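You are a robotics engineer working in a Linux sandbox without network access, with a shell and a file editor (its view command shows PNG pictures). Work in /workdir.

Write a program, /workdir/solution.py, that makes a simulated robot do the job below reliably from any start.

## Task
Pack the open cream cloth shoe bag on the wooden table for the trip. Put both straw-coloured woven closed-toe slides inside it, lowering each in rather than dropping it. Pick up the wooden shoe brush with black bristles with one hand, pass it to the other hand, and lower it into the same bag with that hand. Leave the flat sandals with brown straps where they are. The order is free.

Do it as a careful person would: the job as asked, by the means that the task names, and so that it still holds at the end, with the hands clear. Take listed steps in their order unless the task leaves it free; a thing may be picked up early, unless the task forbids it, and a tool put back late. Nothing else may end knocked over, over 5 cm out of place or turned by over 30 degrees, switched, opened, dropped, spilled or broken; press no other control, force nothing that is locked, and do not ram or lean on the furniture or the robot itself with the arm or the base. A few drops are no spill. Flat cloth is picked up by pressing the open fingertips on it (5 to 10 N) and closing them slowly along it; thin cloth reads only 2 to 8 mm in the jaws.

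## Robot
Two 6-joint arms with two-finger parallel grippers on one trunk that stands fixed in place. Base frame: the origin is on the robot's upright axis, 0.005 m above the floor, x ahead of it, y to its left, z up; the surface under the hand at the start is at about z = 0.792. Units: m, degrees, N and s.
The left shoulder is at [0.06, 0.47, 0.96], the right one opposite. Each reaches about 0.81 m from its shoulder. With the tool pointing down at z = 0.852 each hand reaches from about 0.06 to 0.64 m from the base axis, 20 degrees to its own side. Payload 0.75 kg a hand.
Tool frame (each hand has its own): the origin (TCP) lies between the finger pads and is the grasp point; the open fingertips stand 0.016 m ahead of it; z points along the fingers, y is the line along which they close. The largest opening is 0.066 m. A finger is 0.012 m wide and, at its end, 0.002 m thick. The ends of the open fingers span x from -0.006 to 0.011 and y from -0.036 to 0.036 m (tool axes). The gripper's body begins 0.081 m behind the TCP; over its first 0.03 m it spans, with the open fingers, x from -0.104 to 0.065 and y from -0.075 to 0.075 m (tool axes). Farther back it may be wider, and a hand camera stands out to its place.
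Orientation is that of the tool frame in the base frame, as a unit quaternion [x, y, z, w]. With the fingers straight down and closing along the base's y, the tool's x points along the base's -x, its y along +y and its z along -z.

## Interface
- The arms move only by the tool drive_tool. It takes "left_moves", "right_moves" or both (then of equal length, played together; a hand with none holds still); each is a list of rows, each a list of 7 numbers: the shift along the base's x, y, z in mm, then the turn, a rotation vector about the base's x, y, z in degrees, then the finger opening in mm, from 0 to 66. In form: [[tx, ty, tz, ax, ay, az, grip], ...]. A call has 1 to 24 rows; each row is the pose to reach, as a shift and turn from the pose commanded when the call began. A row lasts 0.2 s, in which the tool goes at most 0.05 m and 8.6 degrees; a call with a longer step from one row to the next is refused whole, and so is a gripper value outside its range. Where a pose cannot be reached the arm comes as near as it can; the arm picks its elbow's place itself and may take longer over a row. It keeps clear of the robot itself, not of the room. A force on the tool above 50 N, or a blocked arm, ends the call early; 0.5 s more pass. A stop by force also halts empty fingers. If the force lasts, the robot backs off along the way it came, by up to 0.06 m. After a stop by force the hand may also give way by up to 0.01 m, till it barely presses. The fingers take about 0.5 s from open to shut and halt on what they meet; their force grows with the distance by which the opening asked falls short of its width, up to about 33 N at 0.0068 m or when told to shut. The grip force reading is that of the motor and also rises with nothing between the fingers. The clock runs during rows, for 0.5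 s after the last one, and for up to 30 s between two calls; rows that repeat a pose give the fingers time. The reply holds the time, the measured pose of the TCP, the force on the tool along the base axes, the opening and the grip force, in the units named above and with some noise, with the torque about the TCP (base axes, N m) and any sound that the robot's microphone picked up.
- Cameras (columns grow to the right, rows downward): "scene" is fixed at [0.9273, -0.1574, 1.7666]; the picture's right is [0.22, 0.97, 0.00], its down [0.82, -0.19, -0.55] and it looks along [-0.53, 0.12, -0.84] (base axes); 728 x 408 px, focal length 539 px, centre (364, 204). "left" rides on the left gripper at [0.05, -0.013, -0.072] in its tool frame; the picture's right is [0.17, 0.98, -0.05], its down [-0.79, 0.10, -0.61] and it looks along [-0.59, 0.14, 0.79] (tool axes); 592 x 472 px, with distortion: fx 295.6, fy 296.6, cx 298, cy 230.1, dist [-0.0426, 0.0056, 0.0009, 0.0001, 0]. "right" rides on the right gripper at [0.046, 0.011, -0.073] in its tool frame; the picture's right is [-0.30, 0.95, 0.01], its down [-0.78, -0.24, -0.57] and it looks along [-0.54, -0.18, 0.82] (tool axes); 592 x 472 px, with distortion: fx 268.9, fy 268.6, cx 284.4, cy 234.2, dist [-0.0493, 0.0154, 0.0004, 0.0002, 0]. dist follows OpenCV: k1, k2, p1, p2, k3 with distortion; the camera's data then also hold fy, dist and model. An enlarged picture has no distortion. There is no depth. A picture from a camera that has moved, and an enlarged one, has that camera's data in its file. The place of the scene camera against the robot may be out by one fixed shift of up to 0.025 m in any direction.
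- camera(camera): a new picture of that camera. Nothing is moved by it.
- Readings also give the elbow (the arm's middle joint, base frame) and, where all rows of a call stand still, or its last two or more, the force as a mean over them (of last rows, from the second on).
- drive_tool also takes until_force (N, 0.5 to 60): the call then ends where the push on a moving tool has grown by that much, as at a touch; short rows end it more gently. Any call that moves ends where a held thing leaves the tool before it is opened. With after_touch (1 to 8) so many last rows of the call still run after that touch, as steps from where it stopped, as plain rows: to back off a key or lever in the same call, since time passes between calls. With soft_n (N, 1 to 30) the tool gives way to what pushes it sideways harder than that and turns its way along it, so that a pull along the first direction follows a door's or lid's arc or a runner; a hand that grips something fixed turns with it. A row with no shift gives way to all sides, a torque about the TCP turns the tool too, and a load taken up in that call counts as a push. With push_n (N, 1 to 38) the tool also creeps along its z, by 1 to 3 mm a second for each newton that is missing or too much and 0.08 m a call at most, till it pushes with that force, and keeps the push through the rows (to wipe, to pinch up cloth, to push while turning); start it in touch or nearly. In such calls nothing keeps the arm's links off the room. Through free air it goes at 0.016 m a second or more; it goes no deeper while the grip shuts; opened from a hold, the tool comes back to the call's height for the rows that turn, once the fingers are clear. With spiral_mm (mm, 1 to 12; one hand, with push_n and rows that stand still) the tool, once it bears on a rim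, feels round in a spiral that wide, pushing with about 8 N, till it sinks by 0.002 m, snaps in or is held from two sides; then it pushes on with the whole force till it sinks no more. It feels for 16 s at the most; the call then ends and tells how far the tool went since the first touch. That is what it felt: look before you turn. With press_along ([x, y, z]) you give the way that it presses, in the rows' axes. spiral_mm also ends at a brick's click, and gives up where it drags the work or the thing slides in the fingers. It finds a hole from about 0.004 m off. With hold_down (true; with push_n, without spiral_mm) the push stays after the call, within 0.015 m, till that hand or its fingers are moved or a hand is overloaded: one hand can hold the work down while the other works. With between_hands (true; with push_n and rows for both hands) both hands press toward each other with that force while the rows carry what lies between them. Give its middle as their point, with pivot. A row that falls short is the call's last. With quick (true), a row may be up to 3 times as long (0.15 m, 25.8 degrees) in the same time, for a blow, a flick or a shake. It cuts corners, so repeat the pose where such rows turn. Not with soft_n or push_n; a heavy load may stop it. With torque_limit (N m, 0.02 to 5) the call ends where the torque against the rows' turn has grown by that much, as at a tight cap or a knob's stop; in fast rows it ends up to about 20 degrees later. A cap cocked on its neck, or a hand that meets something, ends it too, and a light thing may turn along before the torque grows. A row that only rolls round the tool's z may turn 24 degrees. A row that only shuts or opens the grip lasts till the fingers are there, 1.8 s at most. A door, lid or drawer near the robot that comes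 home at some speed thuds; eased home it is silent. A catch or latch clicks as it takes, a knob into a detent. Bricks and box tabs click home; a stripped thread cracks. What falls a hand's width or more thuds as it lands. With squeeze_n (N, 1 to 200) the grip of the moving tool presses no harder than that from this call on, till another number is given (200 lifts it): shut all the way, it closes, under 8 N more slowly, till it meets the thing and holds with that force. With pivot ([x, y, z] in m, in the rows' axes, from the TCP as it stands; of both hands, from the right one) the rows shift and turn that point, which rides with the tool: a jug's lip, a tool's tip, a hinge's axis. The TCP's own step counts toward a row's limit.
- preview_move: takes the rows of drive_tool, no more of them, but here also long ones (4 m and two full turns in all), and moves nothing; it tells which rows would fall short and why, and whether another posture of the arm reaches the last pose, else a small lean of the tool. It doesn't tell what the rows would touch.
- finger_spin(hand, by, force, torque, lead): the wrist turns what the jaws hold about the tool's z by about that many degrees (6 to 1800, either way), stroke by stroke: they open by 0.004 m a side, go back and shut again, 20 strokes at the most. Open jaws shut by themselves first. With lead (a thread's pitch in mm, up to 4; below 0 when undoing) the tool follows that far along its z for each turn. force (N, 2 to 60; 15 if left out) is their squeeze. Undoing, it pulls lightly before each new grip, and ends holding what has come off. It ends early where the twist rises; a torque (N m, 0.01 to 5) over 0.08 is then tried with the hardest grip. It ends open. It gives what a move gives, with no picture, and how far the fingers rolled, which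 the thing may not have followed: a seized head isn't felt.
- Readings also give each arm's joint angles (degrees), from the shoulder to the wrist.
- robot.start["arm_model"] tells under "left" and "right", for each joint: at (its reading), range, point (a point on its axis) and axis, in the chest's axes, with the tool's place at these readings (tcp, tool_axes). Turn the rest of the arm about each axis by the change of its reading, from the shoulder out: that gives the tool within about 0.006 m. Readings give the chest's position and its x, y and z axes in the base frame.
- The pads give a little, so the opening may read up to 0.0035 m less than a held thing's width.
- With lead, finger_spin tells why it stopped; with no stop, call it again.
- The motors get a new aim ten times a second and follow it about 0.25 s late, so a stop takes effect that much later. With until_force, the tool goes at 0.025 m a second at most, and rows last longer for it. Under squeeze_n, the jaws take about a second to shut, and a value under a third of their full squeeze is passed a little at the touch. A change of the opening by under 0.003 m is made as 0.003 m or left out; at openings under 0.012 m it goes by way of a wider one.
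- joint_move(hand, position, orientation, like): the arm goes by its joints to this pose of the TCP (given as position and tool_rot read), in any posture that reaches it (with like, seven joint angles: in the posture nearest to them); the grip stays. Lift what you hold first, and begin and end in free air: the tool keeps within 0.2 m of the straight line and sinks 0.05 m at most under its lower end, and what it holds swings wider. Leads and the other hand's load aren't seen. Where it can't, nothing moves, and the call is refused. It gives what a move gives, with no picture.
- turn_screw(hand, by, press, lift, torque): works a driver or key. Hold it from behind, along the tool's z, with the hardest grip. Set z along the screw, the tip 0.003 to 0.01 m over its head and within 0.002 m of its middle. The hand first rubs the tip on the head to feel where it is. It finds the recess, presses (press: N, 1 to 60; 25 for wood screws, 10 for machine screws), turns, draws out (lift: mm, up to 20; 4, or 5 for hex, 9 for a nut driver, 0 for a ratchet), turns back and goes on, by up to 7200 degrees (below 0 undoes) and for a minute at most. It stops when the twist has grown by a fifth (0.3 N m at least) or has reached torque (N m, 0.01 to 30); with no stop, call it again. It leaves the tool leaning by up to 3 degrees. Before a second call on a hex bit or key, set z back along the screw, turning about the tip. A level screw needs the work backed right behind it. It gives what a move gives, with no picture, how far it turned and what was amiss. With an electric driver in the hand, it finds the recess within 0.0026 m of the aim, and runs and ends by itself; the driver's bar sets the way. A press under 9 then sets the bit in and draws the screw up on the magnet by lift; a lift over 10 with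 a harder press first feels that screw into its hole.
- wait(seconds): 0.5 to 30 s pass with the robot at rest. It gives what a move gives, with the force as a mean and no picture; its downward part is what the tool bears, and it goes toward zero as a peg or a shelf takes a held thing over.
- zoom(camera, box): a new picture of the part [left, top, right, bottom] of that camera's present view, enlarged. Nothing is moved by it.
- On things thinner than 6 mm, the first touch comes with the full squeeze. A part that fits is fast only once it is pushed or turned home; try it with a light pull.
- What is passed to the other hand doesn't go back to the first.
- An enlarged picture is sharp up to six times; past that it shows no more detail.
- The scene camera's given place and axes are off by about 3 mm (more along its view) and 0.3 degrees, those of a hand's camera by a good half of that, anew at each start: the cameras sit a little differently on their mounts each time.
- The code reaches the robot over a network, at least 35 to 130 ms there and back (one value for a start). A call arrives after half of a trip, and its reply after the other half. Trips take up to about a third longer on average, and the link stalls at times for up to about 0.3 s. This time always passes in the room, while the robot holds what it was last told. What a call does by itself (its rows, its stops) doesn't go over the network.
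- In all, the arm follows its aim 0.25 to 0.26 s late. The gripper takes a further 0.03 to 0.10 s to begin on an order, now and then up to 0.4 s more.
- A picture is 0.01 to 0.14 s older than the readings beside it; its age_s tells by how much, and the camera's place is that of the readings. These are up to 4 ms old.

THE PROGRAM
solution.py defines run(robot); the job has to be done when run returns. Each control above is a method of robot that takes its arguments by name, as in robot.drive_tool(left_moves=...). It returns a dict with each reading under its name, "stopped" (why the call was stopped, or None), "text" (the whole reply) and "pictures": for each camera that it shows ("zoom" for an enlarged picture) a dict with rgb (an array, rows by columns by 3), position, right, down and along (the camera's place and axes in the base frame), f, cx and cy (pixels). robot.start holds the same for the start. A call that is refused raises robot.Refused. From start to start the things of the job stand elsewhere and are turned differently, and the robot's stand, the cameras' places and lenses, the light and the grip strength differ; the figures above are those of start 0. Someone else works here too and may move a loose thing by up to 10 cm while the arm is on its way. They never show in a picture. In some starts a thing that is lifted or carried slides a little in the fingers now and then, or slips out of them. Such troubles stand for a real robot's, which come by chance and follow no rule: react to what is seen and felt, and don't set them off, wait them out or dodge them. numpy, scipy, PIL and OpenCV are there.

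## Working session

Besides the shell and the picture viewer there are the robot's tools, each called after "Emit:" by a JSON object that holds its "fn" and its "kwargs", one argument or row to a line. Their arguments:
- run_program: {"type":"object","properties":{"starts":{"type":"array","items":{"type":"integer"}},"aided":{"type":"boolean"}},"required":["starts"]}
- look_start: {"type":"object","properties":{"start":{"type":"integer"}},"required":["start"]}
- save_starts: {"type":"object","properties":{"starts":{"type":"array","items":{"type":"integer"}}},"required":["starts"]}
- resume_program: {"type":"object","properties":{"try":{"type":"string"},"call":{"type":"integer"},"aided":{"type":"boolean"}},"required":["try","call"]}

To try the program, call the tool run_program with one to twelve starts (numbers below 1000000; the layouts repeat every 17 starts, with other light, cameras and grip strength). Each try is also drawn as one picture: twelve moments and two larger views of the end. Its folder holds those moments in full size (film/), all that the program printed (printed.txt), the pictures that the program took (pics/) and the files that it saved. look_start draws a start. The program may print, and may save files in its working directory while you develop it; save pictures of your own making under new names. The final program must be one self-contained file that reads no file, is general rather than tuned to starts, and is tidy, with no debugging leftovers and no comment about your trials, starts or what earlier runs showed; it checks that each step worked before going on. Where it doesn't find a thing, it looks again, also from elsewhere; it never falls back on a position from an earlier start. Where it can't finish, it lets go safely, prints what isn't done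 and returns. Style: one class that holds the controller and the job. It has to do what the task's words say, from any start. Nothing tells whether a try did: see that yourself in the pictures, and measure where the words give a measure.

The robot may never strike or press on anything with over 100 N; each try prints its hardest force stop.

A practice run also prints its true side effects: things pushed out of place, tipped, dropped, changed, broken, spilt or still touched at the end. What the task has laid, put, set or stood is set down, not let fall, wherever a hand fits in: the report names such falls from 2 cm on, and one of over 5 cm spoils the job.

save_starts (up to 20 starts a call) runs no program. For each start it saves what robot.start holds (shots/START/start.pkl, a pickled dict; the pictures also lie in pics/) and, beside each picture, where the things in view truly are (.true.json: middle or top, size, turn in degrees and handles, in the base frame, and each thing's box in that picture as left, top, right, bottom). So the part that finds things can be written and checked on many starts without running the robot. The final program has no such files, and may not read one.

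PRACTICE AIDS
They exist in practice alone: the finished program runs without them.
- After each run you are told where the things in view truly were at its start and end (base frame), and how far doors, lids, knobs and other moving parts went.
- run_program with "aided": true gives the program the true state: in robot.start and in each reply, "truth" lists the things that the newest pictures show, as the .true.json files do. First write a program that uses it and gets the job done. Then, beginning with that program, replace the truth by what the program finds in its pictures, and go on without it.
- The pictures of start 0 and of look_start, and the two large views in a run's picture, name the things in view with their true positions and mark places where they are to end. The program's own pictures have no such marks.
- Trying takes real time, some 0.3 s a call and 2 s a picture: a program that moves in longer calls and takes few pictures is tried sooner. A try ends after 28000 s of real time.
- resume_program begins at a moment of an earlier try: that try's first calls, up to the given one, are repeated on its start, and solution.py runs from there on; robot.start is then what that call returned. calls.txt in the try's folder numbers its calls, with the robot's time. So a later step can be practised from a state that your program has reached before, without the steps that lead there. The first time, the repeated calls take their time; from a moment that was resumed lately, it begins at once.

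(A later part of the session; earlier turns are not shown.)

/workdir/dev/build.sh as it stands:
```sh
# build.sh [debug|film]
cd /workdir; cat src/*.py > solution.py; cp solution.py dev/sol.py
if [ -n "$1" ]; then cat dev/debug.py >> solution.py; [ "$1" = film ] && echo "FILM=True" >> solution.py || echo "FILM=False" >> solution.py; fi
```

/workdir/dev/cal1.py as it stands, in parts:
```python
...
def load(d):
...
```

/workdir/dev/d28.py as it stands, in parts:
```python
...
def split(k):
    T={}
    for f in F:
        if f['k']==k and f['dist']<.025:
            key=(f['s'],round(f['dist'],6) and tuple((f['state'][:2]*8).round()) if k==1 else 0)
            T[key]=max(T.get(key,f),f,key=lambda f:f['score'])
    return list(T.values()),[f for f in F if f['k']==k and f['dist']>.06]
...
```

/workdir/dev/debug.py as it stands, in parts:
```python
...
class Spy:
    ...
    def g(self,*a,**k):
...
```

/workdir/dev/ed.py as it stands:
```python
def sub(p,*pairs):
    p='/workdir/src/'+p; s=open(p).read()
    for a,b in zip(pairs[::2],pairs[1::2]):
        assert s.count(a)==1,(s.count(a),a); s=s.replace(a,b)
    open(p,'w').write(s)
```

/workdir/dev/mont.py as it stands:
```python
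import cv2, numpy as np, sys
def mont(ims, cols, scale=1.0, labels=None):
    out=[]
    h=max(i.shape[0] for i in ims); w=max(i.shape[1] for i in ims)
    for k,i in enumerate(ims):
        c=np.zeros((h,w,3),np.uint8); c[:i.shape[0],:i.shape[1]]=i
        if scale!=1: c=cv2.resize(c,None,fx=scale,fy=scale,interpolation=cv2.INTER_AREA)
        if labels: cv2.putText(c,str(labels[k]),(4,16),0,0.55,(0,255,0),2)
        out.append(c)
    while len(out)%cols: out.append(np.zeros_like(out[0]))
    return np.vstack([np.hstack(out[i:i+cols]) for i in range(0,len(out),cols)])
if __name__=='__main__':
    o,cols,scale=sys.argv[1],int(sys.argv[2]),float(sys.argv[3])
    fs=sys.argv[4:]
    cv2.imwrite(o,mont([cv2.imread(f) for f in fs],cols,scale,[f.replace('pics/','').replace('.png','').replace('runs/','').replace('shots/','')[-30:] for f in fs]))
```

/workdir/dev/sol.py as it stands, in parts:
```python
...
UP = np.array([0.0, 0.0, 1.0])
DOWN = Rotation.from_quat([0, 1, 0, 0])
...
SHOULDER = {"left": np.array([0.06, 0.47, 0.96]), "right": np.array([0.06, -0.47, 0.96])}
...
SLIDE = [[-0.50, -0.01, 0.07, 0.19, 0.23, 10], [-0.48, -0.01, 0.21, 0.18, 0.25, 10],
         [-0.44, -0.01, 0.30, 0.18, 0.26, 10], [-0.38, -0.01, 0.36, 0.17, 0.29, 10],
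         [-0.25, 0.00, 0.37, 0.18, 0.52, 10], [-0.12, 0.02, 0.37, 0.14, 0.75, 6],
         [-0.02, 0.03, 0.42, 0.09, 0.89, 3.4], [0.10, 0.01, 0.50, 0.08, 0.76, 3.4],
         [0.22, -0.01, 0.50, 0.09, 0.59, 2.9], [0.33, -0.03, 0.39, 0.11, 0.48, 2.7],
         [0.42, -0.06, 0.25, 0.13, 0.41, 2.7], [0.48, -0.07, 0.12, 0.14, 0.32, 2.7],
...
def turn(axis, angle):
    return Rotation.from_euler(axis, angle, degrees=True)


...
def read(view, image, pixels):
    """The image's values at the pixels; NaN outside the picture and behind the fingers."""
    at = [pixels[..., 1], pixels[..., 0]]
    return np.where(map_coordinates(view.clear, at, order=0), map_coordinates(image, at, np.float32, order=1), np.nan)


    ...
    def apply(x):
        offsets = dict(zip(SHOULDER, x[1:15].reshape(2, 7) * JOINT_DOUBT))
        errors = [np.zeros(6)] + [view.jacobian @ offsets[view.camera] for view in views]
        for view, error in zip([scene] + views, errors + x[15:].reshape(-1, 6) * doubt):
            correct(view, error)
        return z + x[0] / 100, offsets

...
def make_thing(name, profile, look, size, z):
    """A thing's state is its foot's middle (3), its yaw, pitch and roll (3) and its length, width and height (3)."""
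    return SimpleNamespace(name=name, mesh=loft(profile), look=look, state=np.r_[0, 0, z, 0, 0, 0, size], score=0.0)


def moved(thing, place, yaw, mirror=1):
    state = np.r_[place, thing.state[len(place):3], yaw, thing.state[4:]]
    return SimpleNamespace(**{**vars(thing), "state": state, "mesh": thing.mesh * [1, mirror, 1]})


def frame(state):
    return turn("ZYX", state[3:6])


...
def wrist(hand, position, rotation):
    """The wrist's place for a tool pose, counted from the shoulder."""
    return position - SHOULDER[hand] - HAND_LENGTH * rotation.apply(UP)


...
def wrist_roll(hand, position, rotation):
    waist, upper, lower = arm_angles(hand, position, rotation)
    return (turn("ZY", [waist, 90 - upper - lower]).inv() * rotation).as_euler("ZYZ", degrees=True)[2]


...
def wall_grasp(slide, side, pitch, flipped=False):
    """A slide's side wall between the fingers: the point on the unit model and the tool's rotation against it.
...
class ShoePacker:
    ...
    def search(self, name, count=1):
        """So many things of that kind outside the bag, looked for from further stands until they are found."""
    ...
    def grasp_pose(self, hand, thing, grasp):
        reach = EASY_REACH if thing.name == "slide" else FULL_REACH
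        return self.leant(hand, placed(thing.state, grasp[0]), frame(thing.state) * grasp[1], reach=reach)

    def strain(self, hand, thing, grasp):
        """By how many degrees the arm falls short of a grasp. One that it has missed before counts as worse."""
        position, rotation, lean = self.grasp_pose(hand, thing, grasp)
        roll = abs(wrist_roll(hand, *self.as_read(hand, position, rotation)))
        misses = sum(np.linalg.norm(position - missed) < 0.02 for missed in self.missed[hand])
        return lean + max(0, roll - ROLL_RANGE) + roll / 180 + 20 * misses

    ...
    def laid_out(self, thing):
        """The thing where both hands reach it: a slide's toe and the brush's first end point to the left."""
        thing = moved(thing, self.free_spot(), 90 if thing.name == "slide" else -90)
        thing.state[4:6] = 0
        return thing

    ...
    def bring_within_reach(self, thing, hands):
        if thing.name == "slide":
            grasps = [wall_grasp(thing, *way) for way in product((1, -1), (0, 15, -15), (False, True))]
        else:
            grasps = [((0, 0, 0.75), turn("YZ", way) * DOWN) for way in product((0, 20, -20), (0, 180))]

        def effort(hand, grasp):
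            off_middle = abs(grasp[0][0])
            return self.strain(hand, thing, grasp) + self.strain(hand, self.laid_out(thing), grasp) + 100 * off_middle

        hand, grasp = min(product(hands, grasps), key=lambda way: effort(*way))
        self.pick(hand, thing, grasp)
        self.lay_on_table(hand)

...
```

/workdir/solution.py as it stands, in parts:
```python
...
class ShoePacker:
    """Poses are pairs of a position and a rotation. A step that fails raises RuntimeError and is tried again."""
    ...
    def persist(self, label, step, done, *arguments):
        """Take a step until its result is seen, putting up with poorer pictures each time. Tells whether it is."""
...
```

View /tmp/a.jpg

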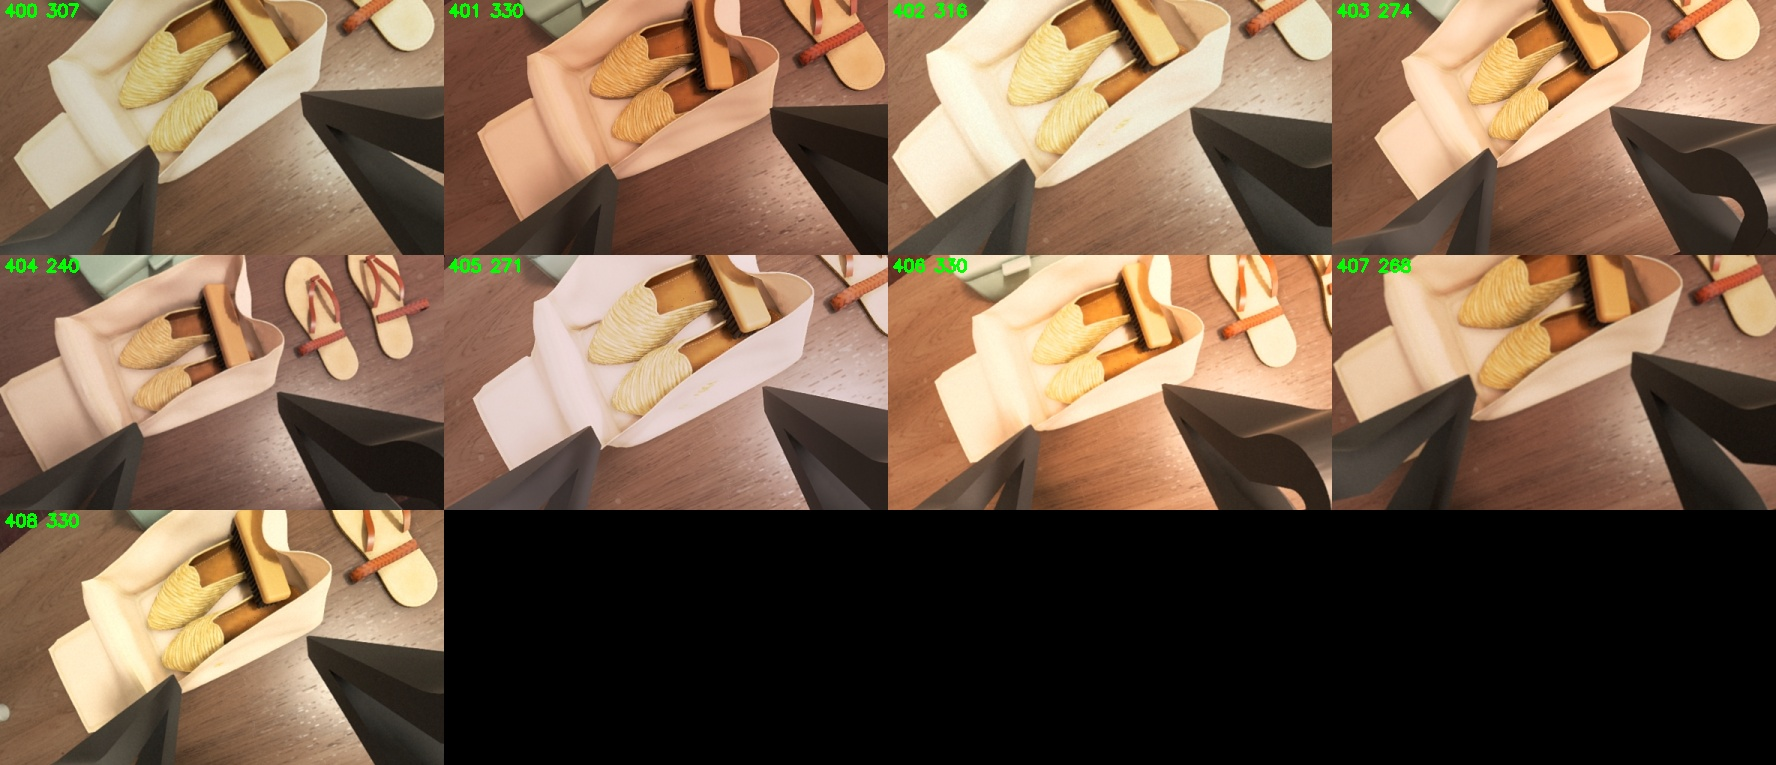

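View /workdir/runs/053_start406/film.png

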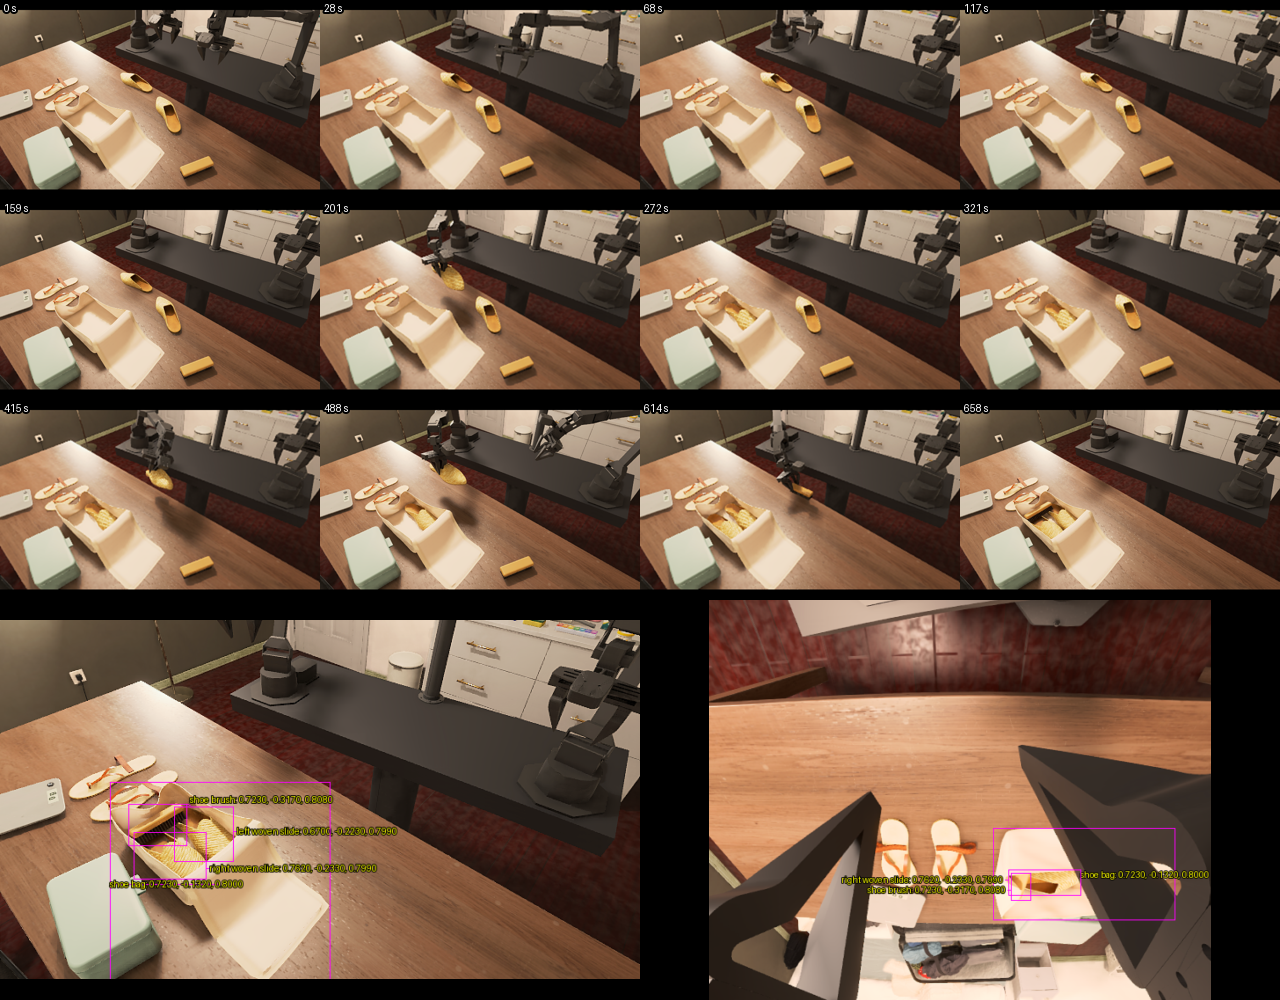

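Emit:
{"fn": "run_program", "kwargs": {
  "starts": [406],
  "aided": true
}}

```text
start 406: the program ran to its end; ended at 593 s after 260 calls; force stops 0; side effects: none; picture: runs/054_start406/film.png
truly, at the start (base frame, m): left woven slide middle [0.297, -0.325, 0.82], turned -94.0 degrees; shoe bag middle [0.677, -0.18, 0.822]; right woven slide middle [0.403, -0.014, 0.82], turned -127.0 degrees; shoe brush middle [0.596, 0.25, 0.807], turned 146.0 degrees
truly, at the end (base frame, m): left woven slide middle [0.624, -0.271, 0.82], turned 86.0 degrees; shoe bag middle [0.676, -0.18, 0.821]; right woven slide middle [0.717, -0.279, 0.82], turned 89.0 degrees; shoe brush middle [0.678, -0.365, 0.83], turned -9.0 degrees
truly, parts that move: wash case lid turns from 0 (shut) to 110 (open) degrees: -0 at the start, -0 to -0 on the way, -0 at the end
While packing the first slide: the slide is no longer where it was
```

```bash
cd /workdir/dev && python3 tr.py 054_start406 108 200 me | grep -v "^follow" | cut -c1-260 | grep -A9 -E "^(close_on|bring_within)" | head -70; python3 - <<'E'
import glob,pickle,re,collections
D=collections.defaultdict(list)
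for f in sorted(glob.glob('/workdir/runs/0[2-5]*/trace.txt')):
    m=re.search(r"\('shoe br', (\[[^\]]*\])",open(f).read()); s=int(re.search(r'start(\d+)',f)[1])
    if m: D[s%17].append((tuple(round(x,2) for x in eval(m[1])),s))
for k in sorted(D): print(k,{p:sorted({s for q,s in D[k] if q==p}) for p,_ in D[k]})
E
```

```text
bring_within_reach slide[0.403 -0.014 0.787 233 0 0] s1.00 . 
pick right 
#137 r t 328.2 [0.2173 -0.2361 1.1033] F [-4.3 -9.1 -6.4] gap 0.0661 q [56 -14 0 97 0 98 42] 
err [-3.  4. -5.] tilt 1 [-1.  0.  1.] 
#138 r t 331.4 [0.3811 -0.0696 0.9665] F [-10.2 -13.5 -1.8] gap 0.0661 q [55 24 0 76 -10 69 -2] 
err [ 1. -3. -4.] tilt 15 [ 1.  1. -0.] 
#140 r t 332.9 [0.4153 -0.0356 0.8981] F [-11.7 -15.8 0.1] gap 0.0661 q [54 37 0 67 -11 65 -2] 
err [-1. -1. -1.] tilt 15 [-0.  0.  0.] 
#142 r t 334.5 [0.4339 -0.014 0.8787] F [-14.9 -18.6 0.5] gap 0.0661 q [54 44 0 58 -11 66 -2] 
err [ 1.  2. -0.] tilt 16 [ 0. -0.  0.] 
close_on right 
#144 r t 336.0 [0.4329 -0.008 0.8583] F [-13.3 -19.4 1.1] gap 0.042 q [54 47 0 56 -11 66 -2] 
err [-3.  0. -0.] tilt 15 [-0. -0.  0.] 
#145 r t 337.4 [0.4443 -0.0092 0.8329] F [-12.3 -14.4 2.5] gap 0.042 q [53 50 0 55 -10 63 -3] 
err [ 2. -2. -1.] tilt 15 [-0.  0. -0.] 
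#146 r t 338.8 [0.4382 -0.0125 0.8258] F [16.8 19.8 -0.5] gap 0.0418 q [54 49 0 59 -11 60 -2] 
err [-1.  1.  1.] tilt 15 [ 0. -0. -0.] 
#147 r t 340.2 [0.4373 -0.0119 0.826] F [9.5 11.1 -0.5] gap 0.0084 q [54 49 0 59 -11 60 -2] 
#148 r t 343.4 [0.4405 -0.0044 0.9792] F [-3.5 -4.6 -10.4] gap 0.0081 q [54 44 0 39 -10 82 -6] 
err [  4.   8. -10.] tilt 17 
--
close_on right 
#178 r t 409.6 [0.4158 -0.0424 0.8511] F [13.7 17.6 -4.6] gap 0.042 q [50 38 0 75 0 53 -40] 
err [-1. -5. -7.] tilt 14 [-1.  1. -0.] 
#179 r t 411.0 [0.4195 -0.0287 0.8401] F [-11.4 -13.7 3.2] gap 0.042 q [51 40 0 74 0 50 -40] 
err [-2.  3.  7.] tilt 16 [ 1. -0.  0.] 
#180 r t 412.4 [0.4228 -0.0201 0.8253] F [-11.8 -16.2 2.8] gap 0.042 q [51 43 0 71 0 50 -39] 
err [1. 1. 1.] tilt 16 [ 0. -0.  0.] 
#181 r t 413.8 [0.4239 -0.0199 0.825] F [-7.7 -11.6 3.2] gap 0.0067 q [51 43 0 70 0 50 -39] 
#182 r t 417.0 [0.4256 -0.0181 0.975] F [0.9 1.0 -9.3] gap 0.0067 q [51 38 0 51 0 77 -39] 
err [  2.   2. -14.] tilt 14 
0 {(0.56, 0.29, 0.81): [0, 102, 119, 153, 170]}
1 {(0.44, 0.16, 0.76): [1], (0.5, 0.3, 0.76): [1, 103, 120, 154, 171]}
2 {(0.53, 0.32, 0.74): [2, 104, 121, 155, 172]}
3 {(0.69, 0.33, 0.82): [3, 105, 122, 156, 173, 309]}
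4 {(0.61, 0.28, 0.83): [106, 123, 140, 157, 310]}
5 {(0.63, 0.23, 0.84): [107, 124, 141, 175, 209]}
6 {(0.53, 0.05, 0.83): [108, 125, 142, 176]}
7 {(0.45, 0.35, 0.74): [7, 126, 143, 211, 313], (0.45, 0.36, 0.74): [109, 160]}
8 {(0.6, 0.23, 0.83): [8, 110, 127, 144, 161]}
9 {(0.66, 0.21, 0.81): [9, 111, 128, 145, 179, 213]}
10 {(0.54, 0.28, 0.75): [10, 112, 146, 180]}
11 {(0.68, 0.27, 0.83): [11, 113, 130, 147, 181, 215]}
12 {(0.55, 0.32, 0.82): [114, 131, 148, 301]}
13 {(0.42, 0.26, 0.73): [13, 115, 149, 183, 200, 302]}
14 {(0.64, 0.21, 0.82): [14, 116, 133, 150, 167]}
15 {(0.6, 0.25, 0.81): [15, 100, 117, 134, 151, 168, 406]}
16 {(0.59, 0.24, 0.82): [16, 101, 118, 135, 152, 169, 203, 305]}
```

```bash
cd /workdir/dev && sed -n '96,135p' ../runs/053_start406/calls.txt | awk '{printf "%s:%s ", $1, substr($4,1,1)}'; sh build.sh debug; cat >> ../solution.py <<'E'
def _r(self):
    self.persist("m", self.measure_table, lambda: self.models); self.persist("b", self.find_bag, lambda: self.bag); self.slides_taken=1
    self.persist("second", self.take_slide, lambda n: self.held or self.slides_taken>1 or len(self.missed['right'])>1, 1)
ShoePacker.run=_r
_t=ShoePacker.take_slide
def _tt(self,n): _t(self,n); self.slides_taken=2
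ShoePacker.take_slide=_tt
E
```

```text
96:d 97:d 98:d 99:d 100:d 101:c 102:d 103:d 104:c 105:d 106:c 107:d 108:c 109:d 110:d 111:c 112:d 113:c 114:d 115:c 116:d 117:d 118:c 119:d 120:c 121:d 122:c 123:d 124:d 125:d 126:d 127:d 128:d 129:d 130:d 131:d 132:c 133:d 134:c 135:d 
```

Emit:
{"fn": "resume_program", "kwargs": {
  "try": "053_start406",
  "call": 106,
  "aided": true
}}

```text
start 406: the program ran to its end; ended at 533 s after 120 calls; force stops 0; side effects: slide l lies mostly off the cloth; slide r lies mostly off the cloth; shoe brush lies mostly off the cloth; picture: runs/055_start406/film.png
truly, at the start (base frame, m): left woven slide middle [0.297, -0.325, 0.82], turned -94.0 degrees; shoe bag middle [0.677, -0.18, 0.822]; right woven slide middle [0.403, -0.014, 0.82], turned -127.0 degrees; shoe brush middle [0.596, 0.25, 0.807], turned 146.0 degrees
truly, at the end (base frame, m): left woven slide middle [0.297, -0.325, 0.82], turned -94.0 degrees; shoe bag middle [0.677, -0.18, 0.822]; right woven slide middle [0.377, -0.024, 0.82], turned 87.0 degrees; shoe brush middle [0.596, 0.25, 0.807], turned 146.0 degrees
truly, parts that move: wash case lid turns from 0 (shut) to 110 (open) degrees: -0 at the start, -0 to -0 on the way, -0 at the end
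```

```bash
cd /workdir/dev && python3 tr.py 055_start406 60 130 me | cut -c1-260 | head -90; grep -- "-> table" ../runs/055_start406/trace.txt
```

```text
#61 r t 407.7 [0.3833 -0.2004 1.1067] F [-15.1 -10.9 -9.8] gap 0.0661 q [40 13 0 64 0 102 27] 
err [ 2.  0. -2.] tilt 0 [ 0.  0. -1.] 
#63 r t 410.8 [0.2574 -0.4209 1.1217] F [9.5 3.8 6.6] gap 0.0661 q [13 -29 0 105 1 102 0] 
err [-3. -1.  3.] tilt 1 [ 1. -1. -0.] -> slide[0.402 -0.014 0.787 233 0 0] s1.00 
bring_within_reach slide[0.402 -0.014 0.787 233 0 0] s1.00 . 
pick right 
#65 r t 421.2 [0.2178 -0.2362 1.1046] F [-5.1 -9.3 -5.7] gap 0.0661 q [56 -14 0 96 0 98 42] 
err [-3.  4. -4.] tilt 1 [-1.  0.  1.] 
#66 r t 424.4 [0.382 -0.0677 0.9682] F [-10.0 -14.6 -2.5] gap 0.0661 q [55 25 0 73 -10 71 -2] 
err [ 1. -2. -4.] tilt 13 [ 0.  1. -1.] 
follow -> slide[0.402 -0.013 0.787 233 0 0] s1.00 
#68 r t 425.9 [0.4154 -0.0356 0.899] F [-11.8 -16.7 0.3] gap 0.0661 q [54 37 0 67 -11 64 -2] 
err [-1. -0. -1.] tilt 15 [-0.  0.  0.] 
follow -> slide[0.402 -0.012 0.787 233 0 0] s1.00 
#70 r t 427.4 [0.4339 -0.0152 0.8797] F [-14.7 -18.7 -0.8] gap 0.0661 q [54 44 0 58 -11 66 -2] 
err [2. 1. 0.] tilt 15 [ 0. -0.  0.] 
follow -> slide[0.402 -0.012 0.787 233 0 0] s1.00 
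close_on right 
#72 r t 429.0 [0.4315 -0.0093 0.8577] F [-12.7 -18.6 0.8] gap 0.042 q [54 47 0 57 -11 65 -2] 
err [-4. -0. -1.] tilt 15 [-0.  0.  0.] 
#73 r t 430.4 [0.4433 -0.0097 0.8336] F [-14.6 -17.5 2.6] gap 0.042 q [53 50 0 55 -11 63 -2] 
err [ 1. -2. -0.] tilt 15 [-0.  0. -0.] 
#74 r t 431.8 [0.4402 -0.0133 0.8258] F [18.0 20.9 -0.8] gap 0.0418 q [54 49 0 59 -11 60 -1] 
err [1. 1. 1.] tilt 15 [ 0. -0. -0.] 
#75 r t 433.2 [0.4374 -0.0124 0.8255] F [13.1 18.8 0.2] gap 0.0084 q [54 49 0 60 -11 59 -1] 
#76 r t 436.4 [0.4432 -0.0066 0.9852] F [-13.9 -19.3 -10.5] gap 0.0081 q [54 45 0 37 -10 84 -6] 
err [ 6.  7. -4.] tilt 17 
lay_on_table right 
#77 r t 438.6 [0.3892 -0.1176 0.99] F [11.1 17.0 0.3] gap 0.0081 q [51 15 0 85 -10 66 -6] 
err [-2. -4.  1.] tilt 16 
carry right [ 0.39  -0.02   0.927] . . 0.7 
#78 r t 444.0 [0.3691 -0.0709 0.9796] F [-11.6 -18.8 -7.5] gap 0.0081 q [57 31 0 62 -13 88 79] 
#79 r t 448.6 [0.3532 -0.0371 0.9671] F [-14.3 -27.2 -9.0] gap 0.0081 q [60 51 0 28 -11 113 139] 
err [-2.  3.  1.] tilt 16 [-4.  0.  0.] -> slide[0.387 -0.02 0.933 90 4 -10] s1.00 
carry right [ 0.39  -0.02   0.817] . . 0.6 
#80 r t 450.9 [0.3616 -0.0458 0.8545] F [1.1 3.2 2.9] gap 0.0081 q [55 53 0 46 0 96 138] 
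err [-0. -6. -1.] tilt 15 [-1.  0. -1.] -> slide[0.39 -0.028 0.815 89 1 0] s1.00 
carry right [ 0.39  -0.02   0.792] . . 0.3 
#81 r t 452.3 [0.36 -0.0397 0.8294] F [-0.1 -1.6 2.6] gap 0.0081 q [55 55 0 47 0 92 137] 
err [-2. -0. -1.] tilt 15 [-0.  0. -0.] -> slide[0.388 -0.021 0.791 90 0 0] s1.00 
carry right [ 0.39  -0.02   0.785] . . 0.3 
#82 r t 453.7 [0.3598 -0.0393 0.8247] F [8.1 15.2 12.6] gap 0.0081 q [55 55 0 48 0 92 137] 
err [-2. -0.  1.] tilt 14 [-0.  0.  0.] -> slide[0.388 -0.02 0.786 90 0 0] s1.00 
let_go right 
#83 r t 455.1 [0.3623 -0.0398 0.8221] F [-0.6 1.1 3.7] gap 0.0281 q [55 55 0 48 0 90 137] 
#84 r t 457.9 [0.3742 -0.0251 0.9104] F [1.8 3.1 -8.2] gap 0.0281 q [55 50 0 39 0 98 137] 
err [ 4.  3. -0.] tilt 7 
#85 r t 459.7 [0.3744 -0.0239 0.9851] F [1.2 3.1 -7.4] gap 0.0281 q [55 42 0 40 0 97 137] 
err [ 0.  1. -4.] tilt 1 
#86 r t 464.5 [0.2227 -0.2343 1.1315] F [8.0 11.6 6.3] gap 0.0661 q [53 -11 0 89 4 104 40] 
err [ 2.  6. 23.] tilt 4 [0. 4. 0.] 
#87 r t 466.9 [0.26 -0.4261 1.1229] F [9.7 3.4 8.4] gap 0.0661 q [11 -28 0 104 1 103 -2] 
err [-0. -6.  4.] tilt 1 [ 1.  0. -0.] 
search slide 1 
#88 l t 469.3 [0.2136 0.2328 1.1015] F [-5.2 9.0 -6.7] gap 0.0661 q [55 -14 0 97 2 98 46] 
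err [-2. -5. -5.] tilt 1 [ 1. -0. -1.] 
#89 cam l right [0.389 -0.016 0.82]91/0 
#90 l t 471.6 [0.3784 0.1955 1.1047] F [-14.6 10.3 -10.5] gap 0.0661 q [39 14 0 64 3 103 31] 
err [-0. -3. -2.] tilt 0 [0. 0. 1.] 
#92 l t 474.7 [0.2561 0.4191 1.1214] F [10.0 -3.8 6.5] gap 0.0661 q [11 -29 0 105 4 102 2] 
err [-2.  5.  5.] tilt 1 [-1. -1. -0.] 
#93 r t 477.1 [0.2197 -0.2356 1.1046] F [-4.6 -8.8 -6.4] gap 0.0661 q [56 -14 0 96 -1 98 42] 
err [-1.  4. -4.] tilt 1 [-1. -0.  1.] 
#95 r t 479.5 [0.3831 -0.2003 1.1075] F [-6.5 -4.4 -1.1] gap 0.0661 q [40 13 0 63 0 103 27] 
err [ 2.  0. -1.] tilt 0 [-0. -0. -1.] 
#97 r t 482.6 [0.2588 -0.4215 1.1218] F [10.6 5.2 6.2] gap 0.0661 q [13 -28 0 105 1 102 0] 
err [-2. -1.  3.] tilt 1 [ 1. -1. -0.] -> slide[0.389 -0.016 0.787 91 0 0] s0.98 
pick right 
#99 r t 494.0 [0.2173 -0.236 1.104] F [-4.5 -9.8 -6.2] gap 0.0661 q [56 -14 0 96 0 98 42] 
err [-4.  4. -5.] tilt 1 [-1.  0.  0.] 
#100 r t 498.0 [0.3972 -0.1061 0.9664] F [-11.7 -10.8 -0.4] gap 0.0661 q [46 19 0 83 2 64 -44] 
err [-1. -3. -4.] tilt 14 [-0.  2. -0.] 
follow -> slide[0.388 -0.013 0.787 91 0 0] s1.00 
#102 r t 499.6 [0.4083 -0.0549 0.8987] F [-9.8 -13.3 0.4] gap 0.0661 q [50 31 0 78 1 56 -40] 
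err [-3.  0. -1.] tilt 15 [0. 0. 1.] 
follow -> slide[0.388 -0.012 0.787 92 0 0] s1.00 
#104 r t 501.1 [0.4173 -0.0276 0.8791] F [-12.2 -16.6 -1.2] gap 0.0661 q [51 37 0 71 0 56 -38] 
err [ 2.  2. -0.] tilt 15 [ 0. -0. -0.] 
follow -> slide[0.387 -0.011 0.787 92 0 0] s1.00 
close_on right 
#106 r t 502.7 [0.4133 -0.0431 0.8538] F [12.8 17.6 -3.8] gap 0.042 q [50 37 0 76 0 53 -39] 
err [-1. -5. -5.] tilt 14 [-1.  1. -1.] 
#107 r t 504.1 [0.4164 -0.0305 0.8391] F [-10.9 -14.8 3.9] gap 0.042 q [51 40 0 74 0 50 -40] 
err [-2.  3.  5.] tilt 15 [ 0. -0.  0.] 
#108 r t 505.5 [0.4193 -0.0224 0.8246] F [-9.9 -14.6 3.6] gap 0.042 q [51 42 0 72 0 50 -40] 
err [-0.  0. -1.] tilt 15 [ 0. -0.  1.] 
#109 r t 506.9 [0.4213 -0.0216 0.8253] F [-6.7 -10.3 2.4] gap 0.0067 q [51 43 0 72 0 50 -39] 
#110 r t 510.1 [0.422 -0.0201 0.9768] F [1.4 0.8 -10.7] gap 0.0067 q [51 36 0 53 0 76 -39] 
err [  1.   2. -13.] tilt 15 
  -> table 0.7866542070242122 {'left': [1.2, 0.1, -0.0, -0.2, -3.1, 0.1, -0.9], 'right': [0.2, 0.1, -0.0, 0.3, -0.1, 0.1, 2.4]}
```

```bash
cd /workdir/dev && sh build.sh && python3 - <<'E'
from sol import *
import glob,json,pickle
from mont import mont
F=sorted(glob.glob('../runs/053_start406/pics/*_right.json'))
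def cam(f):
    j=json.load(open(f)); return np.array(j['position']),Rotation.from_matrix(np.array([j['right'],j['down'],j['along']]).T)
V=[v for v in pickle.load(open('../runs/054_start406/views.pkl','rb'))['views'] if v.name=='right']
v=V[0]; Rc=Rotation.from_matrix(v.given[1].T); Rt=turn('z',11)*DOWN; M=Rt.inv()*Rc; off=Rt.inv().apply(v.given[0]-v.pivot); ims=[];lab=[]
for f in F:
    n=int(f.split('/')[-1][:3])
    if 135<n<225:
        p,R=cam(f); R=R*M.inv(); p=p-R.apply(off)
        if p[2]<1.0:
            print(n,p.round(3),'z',R.apply(UP).round(2),'roll',round(wrist_roll('right',p,R)),'reach',np.linalg.norm(wrist('right',p,R)).round(3)); ims.append(cv2.imread(f[:-4]+'png')); lab.append(str(n))
cv2.imwrite('/tmp/a.jpg',mont(ims[2:9:3],3,.7,lab[2:9:3]))
E
```

```text
143 [ 0.422 -0.055  0.906] z [ 0.43  0.39 -0.81] roll -1 reach 0.448
146 [0.466 0.007 0.861] z [ 0.45  0.41 -0.8 ] roll 0 reach 0.51
148 [0.491 0.028 0.852] z [ 0.46  0.4  -0.79] roll -2 reach 0.541
172 [ 0.415 -0.059  0.918] z [ 0.35  0.33 -0.88] roll -7 reach 0.467
174 [ 0.454 -0.005  0.865] z [ 0.39  0.33 -0.86] roll -5 reach 0.515
176 [0.478 0.018 0.854] z [ 0.39  0.32 -0.86] roll -5 reach 0.546
201 [0.443 0.029 0.963] z [ 0.12  0.4  -0.91] roll 172 reach 0.582
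204 [0.425 0.041 0.883] z [ 0.12  0.4  -0.91] roll 172 reach 0.56
206 [0.42  0.04  0.856] z [ 0.12  0.41 -0.9 ] roll 170 reach 0.549
```

```bash
cd /workdir/dev && cat > d39.py <<'E'
from sol import *
import pickle
j=ShoePacker(SimpleNamespace(start=pickle.load(open('../shots/0/start.pkl','rb')))); j.table=z=.78
j.as_read=lambda h,p,R:(p,R)
rng=np.random.default_rng(0); base=make_thing('slide',SLIDE,straw,(.27,.092,.064),z); lay=moved(base,[.36,0],90,-1)
W=list(product(SHOULDER,(1,-1),(0,15,-15,30,-30),(False,True))); G={w:wall_grasp(lay,*w[1:]) for w in W}; L={w:j.strain(w[0],lay,G[w]) for w in W}
res={k:[] for k in('old','2x','2x30','3x30','direct')}
def eff(sl,h,g):
    a=frame(sl.state).inv().apply(j.grasp_pose(h,sl,g)[1].apply(UP)); b=g[1].apply(UP)
    return np.degrees(np.arctan2(b[:2],-b[2])-np.arctan2(a[:2],-a[2]))
for i in range(160):
    sl=moved(base,[rng.uniform(.28,.52),rng.uniform(-.12,.28)],rng.uniform(-180,180),-1) if i else moved(base,[.459,.03],-127,-1)
    e,p=min((j.strain('right',sl,wall_grasp(sl,-1,p))+abs(p-12)/4,p) for p in (0,6,12,18))
    if e<16: res['direct'].append([*eff(sl,'right',wall_grasp(sl,-1,p)),0,0]); continue
    S={w:j.strain(w[0],sl,G[w]) for w in W}
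    for k,m,lim in(('old',1,15),('2x',2,15),('2x30',2,30),('3x30',3,30)):
        w=min((w for w in W if abs(w[2])<=lim),key=lambda w:m*S[w]+L[w]+100*abs(G[w][0][0]))
        res[k].append([*eff(sl,w[0],G[w]),L[w],-100*G[w][0][0]])
        if not i: print(k,w,np.round(res[k][-1]))
for k,r in res.items():
    r=np.array(r); r[:,1]=abs(r[:,1]); print(k,len(r),'toward vamp, sideways, lay strain, off middle (50/90/100%)',np.percentile(r,[50,90,100],axis=0).T.round().tolist())
E
time python3 d39.py
```

```text
old ('left', 1, 0, False) [ -2. -12.   6.   5.]
2x ('left', 1, 0, False) [ -2. -12.   6.   5.]
2x30 ('left', 1, 0, False) [ -2. -12.   6.   5.]
3x30 ('left', 1, 0, True) [ -2. -11.   6.   7.]
old 116 toward vamp, sideways, lay strain, off middle (50/90/100%) [[0.0, 0.0, 16.0], [0.0, 4.0, 29.0], [1.0, 6.0, 18.0], [8.0, 8.0, 10.0]]
2x 116 toward vamp, sideways, lay strain, off middle (50/90/100%) [[0.0, 0.0, 12.0], [0.0, 2.0, 26.0], [1.0, 8.0, 18.0], [8.0, 9.0, 10.0]]
2x30 116 toward vamp, sideways, lay strain, off middle (50/90/100%) [[0.0, 0.0, 16.0], [0.0, 0.0, 20.0], [1.0, 9.0, 31.0], [8.0, 10.0, 13.0]]
3x30 116 toward vamp, sideways, lay strain, off middle (50/90/100%) [[0.0, 0.0, 14.0], [0.0, 0.0, 20.0], [1.0, 14.0, 31.0], [8.0, 11.0, 13.0]]
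direct 44 toward vamp, sideways, lay strain, off middle (50/90/100%) [[-0.0, 3.0, 10.0], [0.0, 6.0, 14.0], [0.0, 0.0, 0.0], [0.0, 0.0, 0.0]]
real	0m4.092s
user	0m4.150s
sys	0m0.055s
```

```bash
cd /workdir/dev && python3 - <<'E'
from ed import sub
sub('d_job.py','''product((1, -1), (0, 15, -15), (False, True))''','''product((1, -1), (-15, 0, 15, 28), (False, True))''',
'''            off_middle = abs(grasp[0][0])
            return self.strain(hand, thing, grasp) + self.strain(hand, self.laid_out(thing), grasp) + 100 * off_middle
''','''            imbalance = 100 * abs(grasp[0][0])
            return 2 * self.strain(hand, thing, grasp) + self.strain(hand, self.laid_out(thing), grasp) + imbalance
''')
E
sh build.sh; python3 -c "import sol"; awk 'length>120' sol.py; sed -n '/^class ShoePacker/,$p' ../solution.py | sed -n '300,420p'
```

```text
        self.park(hand)

    def laid_out(self, thing):
        """The thing where both hands reach it: a slide's toe and the brush's first end point to the left."""
        thing = moved(thing, self.free_spot(), 90 if thing.name == "slide" else -90)
        thing.state[4:6] = 0
        return thing

    def lay_on_table(self, hand):
        """A thing that sags in the fingers is set down on its lower end first, so that the table levels it."""
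        thing = self.held[hand]
        goal = self.laid_out(thing).state
        sag = (thing.first_hold[1] * thing.hold[1].inv()).as_rotvec(degrees=True)
        end = (0.5 * np.sign(round(sag[1])), 0, 0)
        self.rise(hand)
        self.move(hand, goal[:3] + CARRY_HEIGHT * UP + SHOULDER[hand] * [0, 0.2, 0], pace=0.7)
        for height, share, pace in ((0.14, 0, 0.7), (0.03, 1, 0.6), (0.005, 0.5, 0.3), (-0.002, 0, 0.3)):
            thing.hold = thing.hold[0], spin(-share * sag) * thing.first_hold[1]
            self.carry(hand, placed(goal, end) + height * UP, frame(goal) * spin(share * sag), end, pace)
        self.let_go(hand)

    def bring_within_reach(self, thing, hands):
        if thing.name == "slide":
            grasps = [wall_grasp(thing, *way) for way in product((1, -1), (-15, 0, 15, 28), (False, True))]
        else:
            grasps = [((0, 0, 0.75), turn("YZ", way) * DOWN) for way in product((0, 20, -20), (0, 180))]

        def effort(hand, grasp):
            imbalance = 100 * abs(grasp[0][0])
            return 2 * self.strain(hand, thing, grasp) + self.strain(hand, self.laid_out(thing), grasp) + imbalance

        hand, grasp = min(product(hands, grasps), key=lambda way: effort(*way))
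        self.pick(hand, thing, grasp)
        self.lay_on_table(hand)

    # ------------------------------------------------------------ the bag

    def in_bag(self, points):
        """Points in the bag's axes, as shares of its size."""
        return frame(self.bag.state).inv().apply(np.reshape(points, (-1, 3)) - self.bag.state[:3]) / self.bag.state[6:]

    def inside(self, thing):
        return (np.abs(self.in_bag(placed(thing.state, thing.mesh))) < [0.56, 0.58, 1.15]).all(1).mean() > 0.9

    def near_side(self):
        return np.sign(self.in_bag(SHOULDER["right"])[0, 1])

    def bag_point(self, shares):
        """From the middle of the bag's floor: toward its flap, toward the robot and up, as shares of its size."""
        return placed(self.bag.state, np.multiply(shares, [1, self.near_side(), 1]))

    def look_into_bag(self, along=-0.07):
        self.move("right", self.bag_point([along, 0, 0]) + [-0.135, 0, 0.32], turn("ZY", [168, 35]) * DOWN)
        view = self.look("right")
        self.park("right")
        return view

    def find_bag(self):
        (self.bag,), views = self.search("bag")
        self.bag = fit(self.bag, views + [self.look_into_bag()], np.r_[ON_TABLE[:6], 0.01 * self.bag.state[6:]])

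    def colour_in_bag(self, view, look, along, across, height, share):
        """That percentile of a look over a patch of the bag."""
        patch = list(product(np.linspace(*along, 60), np.linspace(*across, 40), [height]))
        return percentiles([view], look, self.bag_point(patch), share)

    def slide_packed(self, lane):
        """Once a slide has been taken for the lane, its straw must show there."""
        if self.slides_taken < (1 if lane == NEAR else 2):
            return False
        view = self.look_into_bag()
        seen = fit(self.bag, [view, self.look("scene")], ON_TABLE)
        if seen.score < 0.3 or np.linalg.norm(seen.state[:3] - self.bag.state[:3]) > 0.02:
            self.find_bag()
            view = self.look_into_bag()
        cloth = self.colour_in_bag(view, golden, (0.45, 0.6), (-0.3, 0.3), 0.9, 50)
        return self.colour_in_bag(view, golden, (-0.1, 0.2), (0.15 * lane, 0.3 * lane), 0.3, 70) > cloth + 0.14

    def brush_packed(self):
        """Once the brush has changed hands, its dark bristles must show in the bag."""
        return self.brush_hand == "right" and any(
            self.colour_in_bag(self.look_into_bag(along), straw, (-0.55, 0.1), (-0.35, 0.3), 0.4, 1.5) < -0.07
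            for along in (0, 0.35))

    # ------------------------------------------------------------ the job

    def take_slide(self, count):
        """The right hand takes the handiest slide by the wall that will lie away from the robot in the bag."""
        side = -self.near_side()

        def effort(slide, pitch):
            return self.strain("right", slide, wall_grasp(slide, side, pitch)) + abs(pitch - 12) / 4

        for _ in range(2):
            slides, views = self.search("slide", count)
            slide, pitch = min(product(slides, (0, 6, 12, 18)), key=lambda way: effort(*way))
            self.room = clearance(views, self.table, slide)
            if effort(slide, pitch) < 16:
                return self.pick("right", slide, wall_grasp(slide, side, pitch))
            self.bring_within_reach(slide, SHOULDER)
        raise RuntimeError("the slide is out of the right hand's reach")

    def heel_to(self, lane, shares, slant, pace=0.4):
        """Bring the held slide's heel to a point of the bag, toe up by that slant. Returns the hand's miss."""
        roll = 9 * self.near_side() if lane == NEAR else 0  # lifts the gripper's rail off the near rim
        rotation = frame(self.bag.state) * turn("YX", [-slant, roll])
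        return self.carry("right", self.bag_point(shares), rotation, (-0.5, 0, 0), pace)

    def bring_over_bag(self, lane):
        """The hold is inspected in front of the bag, and once more if the slide looks different over the opening."""
        front = self.bag_point([0, 1.15, 0])
        for _ in range(2):
            self.move("right", front + CARRY_HEIGHT * UP, pace=0.7)
            self.carry("right", front + 0.16 * UP, frame(self.bag.state))
            self.inspect("right", [self.watch(self.carried("right").state[:3]), self.look("scene")])
            before = self.look("right")
            within = silhouette(before, self.carried("right"))[0] * before.clear > 0
            self.heel_to(lane, (-0.2, ENTRY[lane], 1.5), 18, 0.7)
            if np.corrcoef(before.light[within], self.look("right").light[within])[0, 1] > 0.55:
                return
```

```bash
cd /workdir && sh dev/build.sh && wc -l solution.py && python -c "import solution" && cp -r src dev/src_v7 && cp solution.py dev/solution_v7_clean.py && diff dev/solution_v6_clean.py solution.py
```

```text
1063 solution.py
863c863
<             grasps = [wall_grasp(thing, *way) for way in product((1, -1), (0, 15, -15), (False, True))]
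---
>             grasps = [wall_grasp(thing, *way) for way in product((1, -1), (-15, 0, 15, 28), (False, True))]
868,869c868,869
<             off_middle = abs(grasp[0][0])
<             return self.strain(hand, thing, grasp) + self.strain(hand, self.laid_out(thing), grasp) + 100 * off_middle
---
>             imbalance = 100 * abs(grasp[0][0])
>             return 2 * self.strain(hand, thing, grasp) + self.strain(hand, self.laid_out(thing), grasp) + imbalance
```

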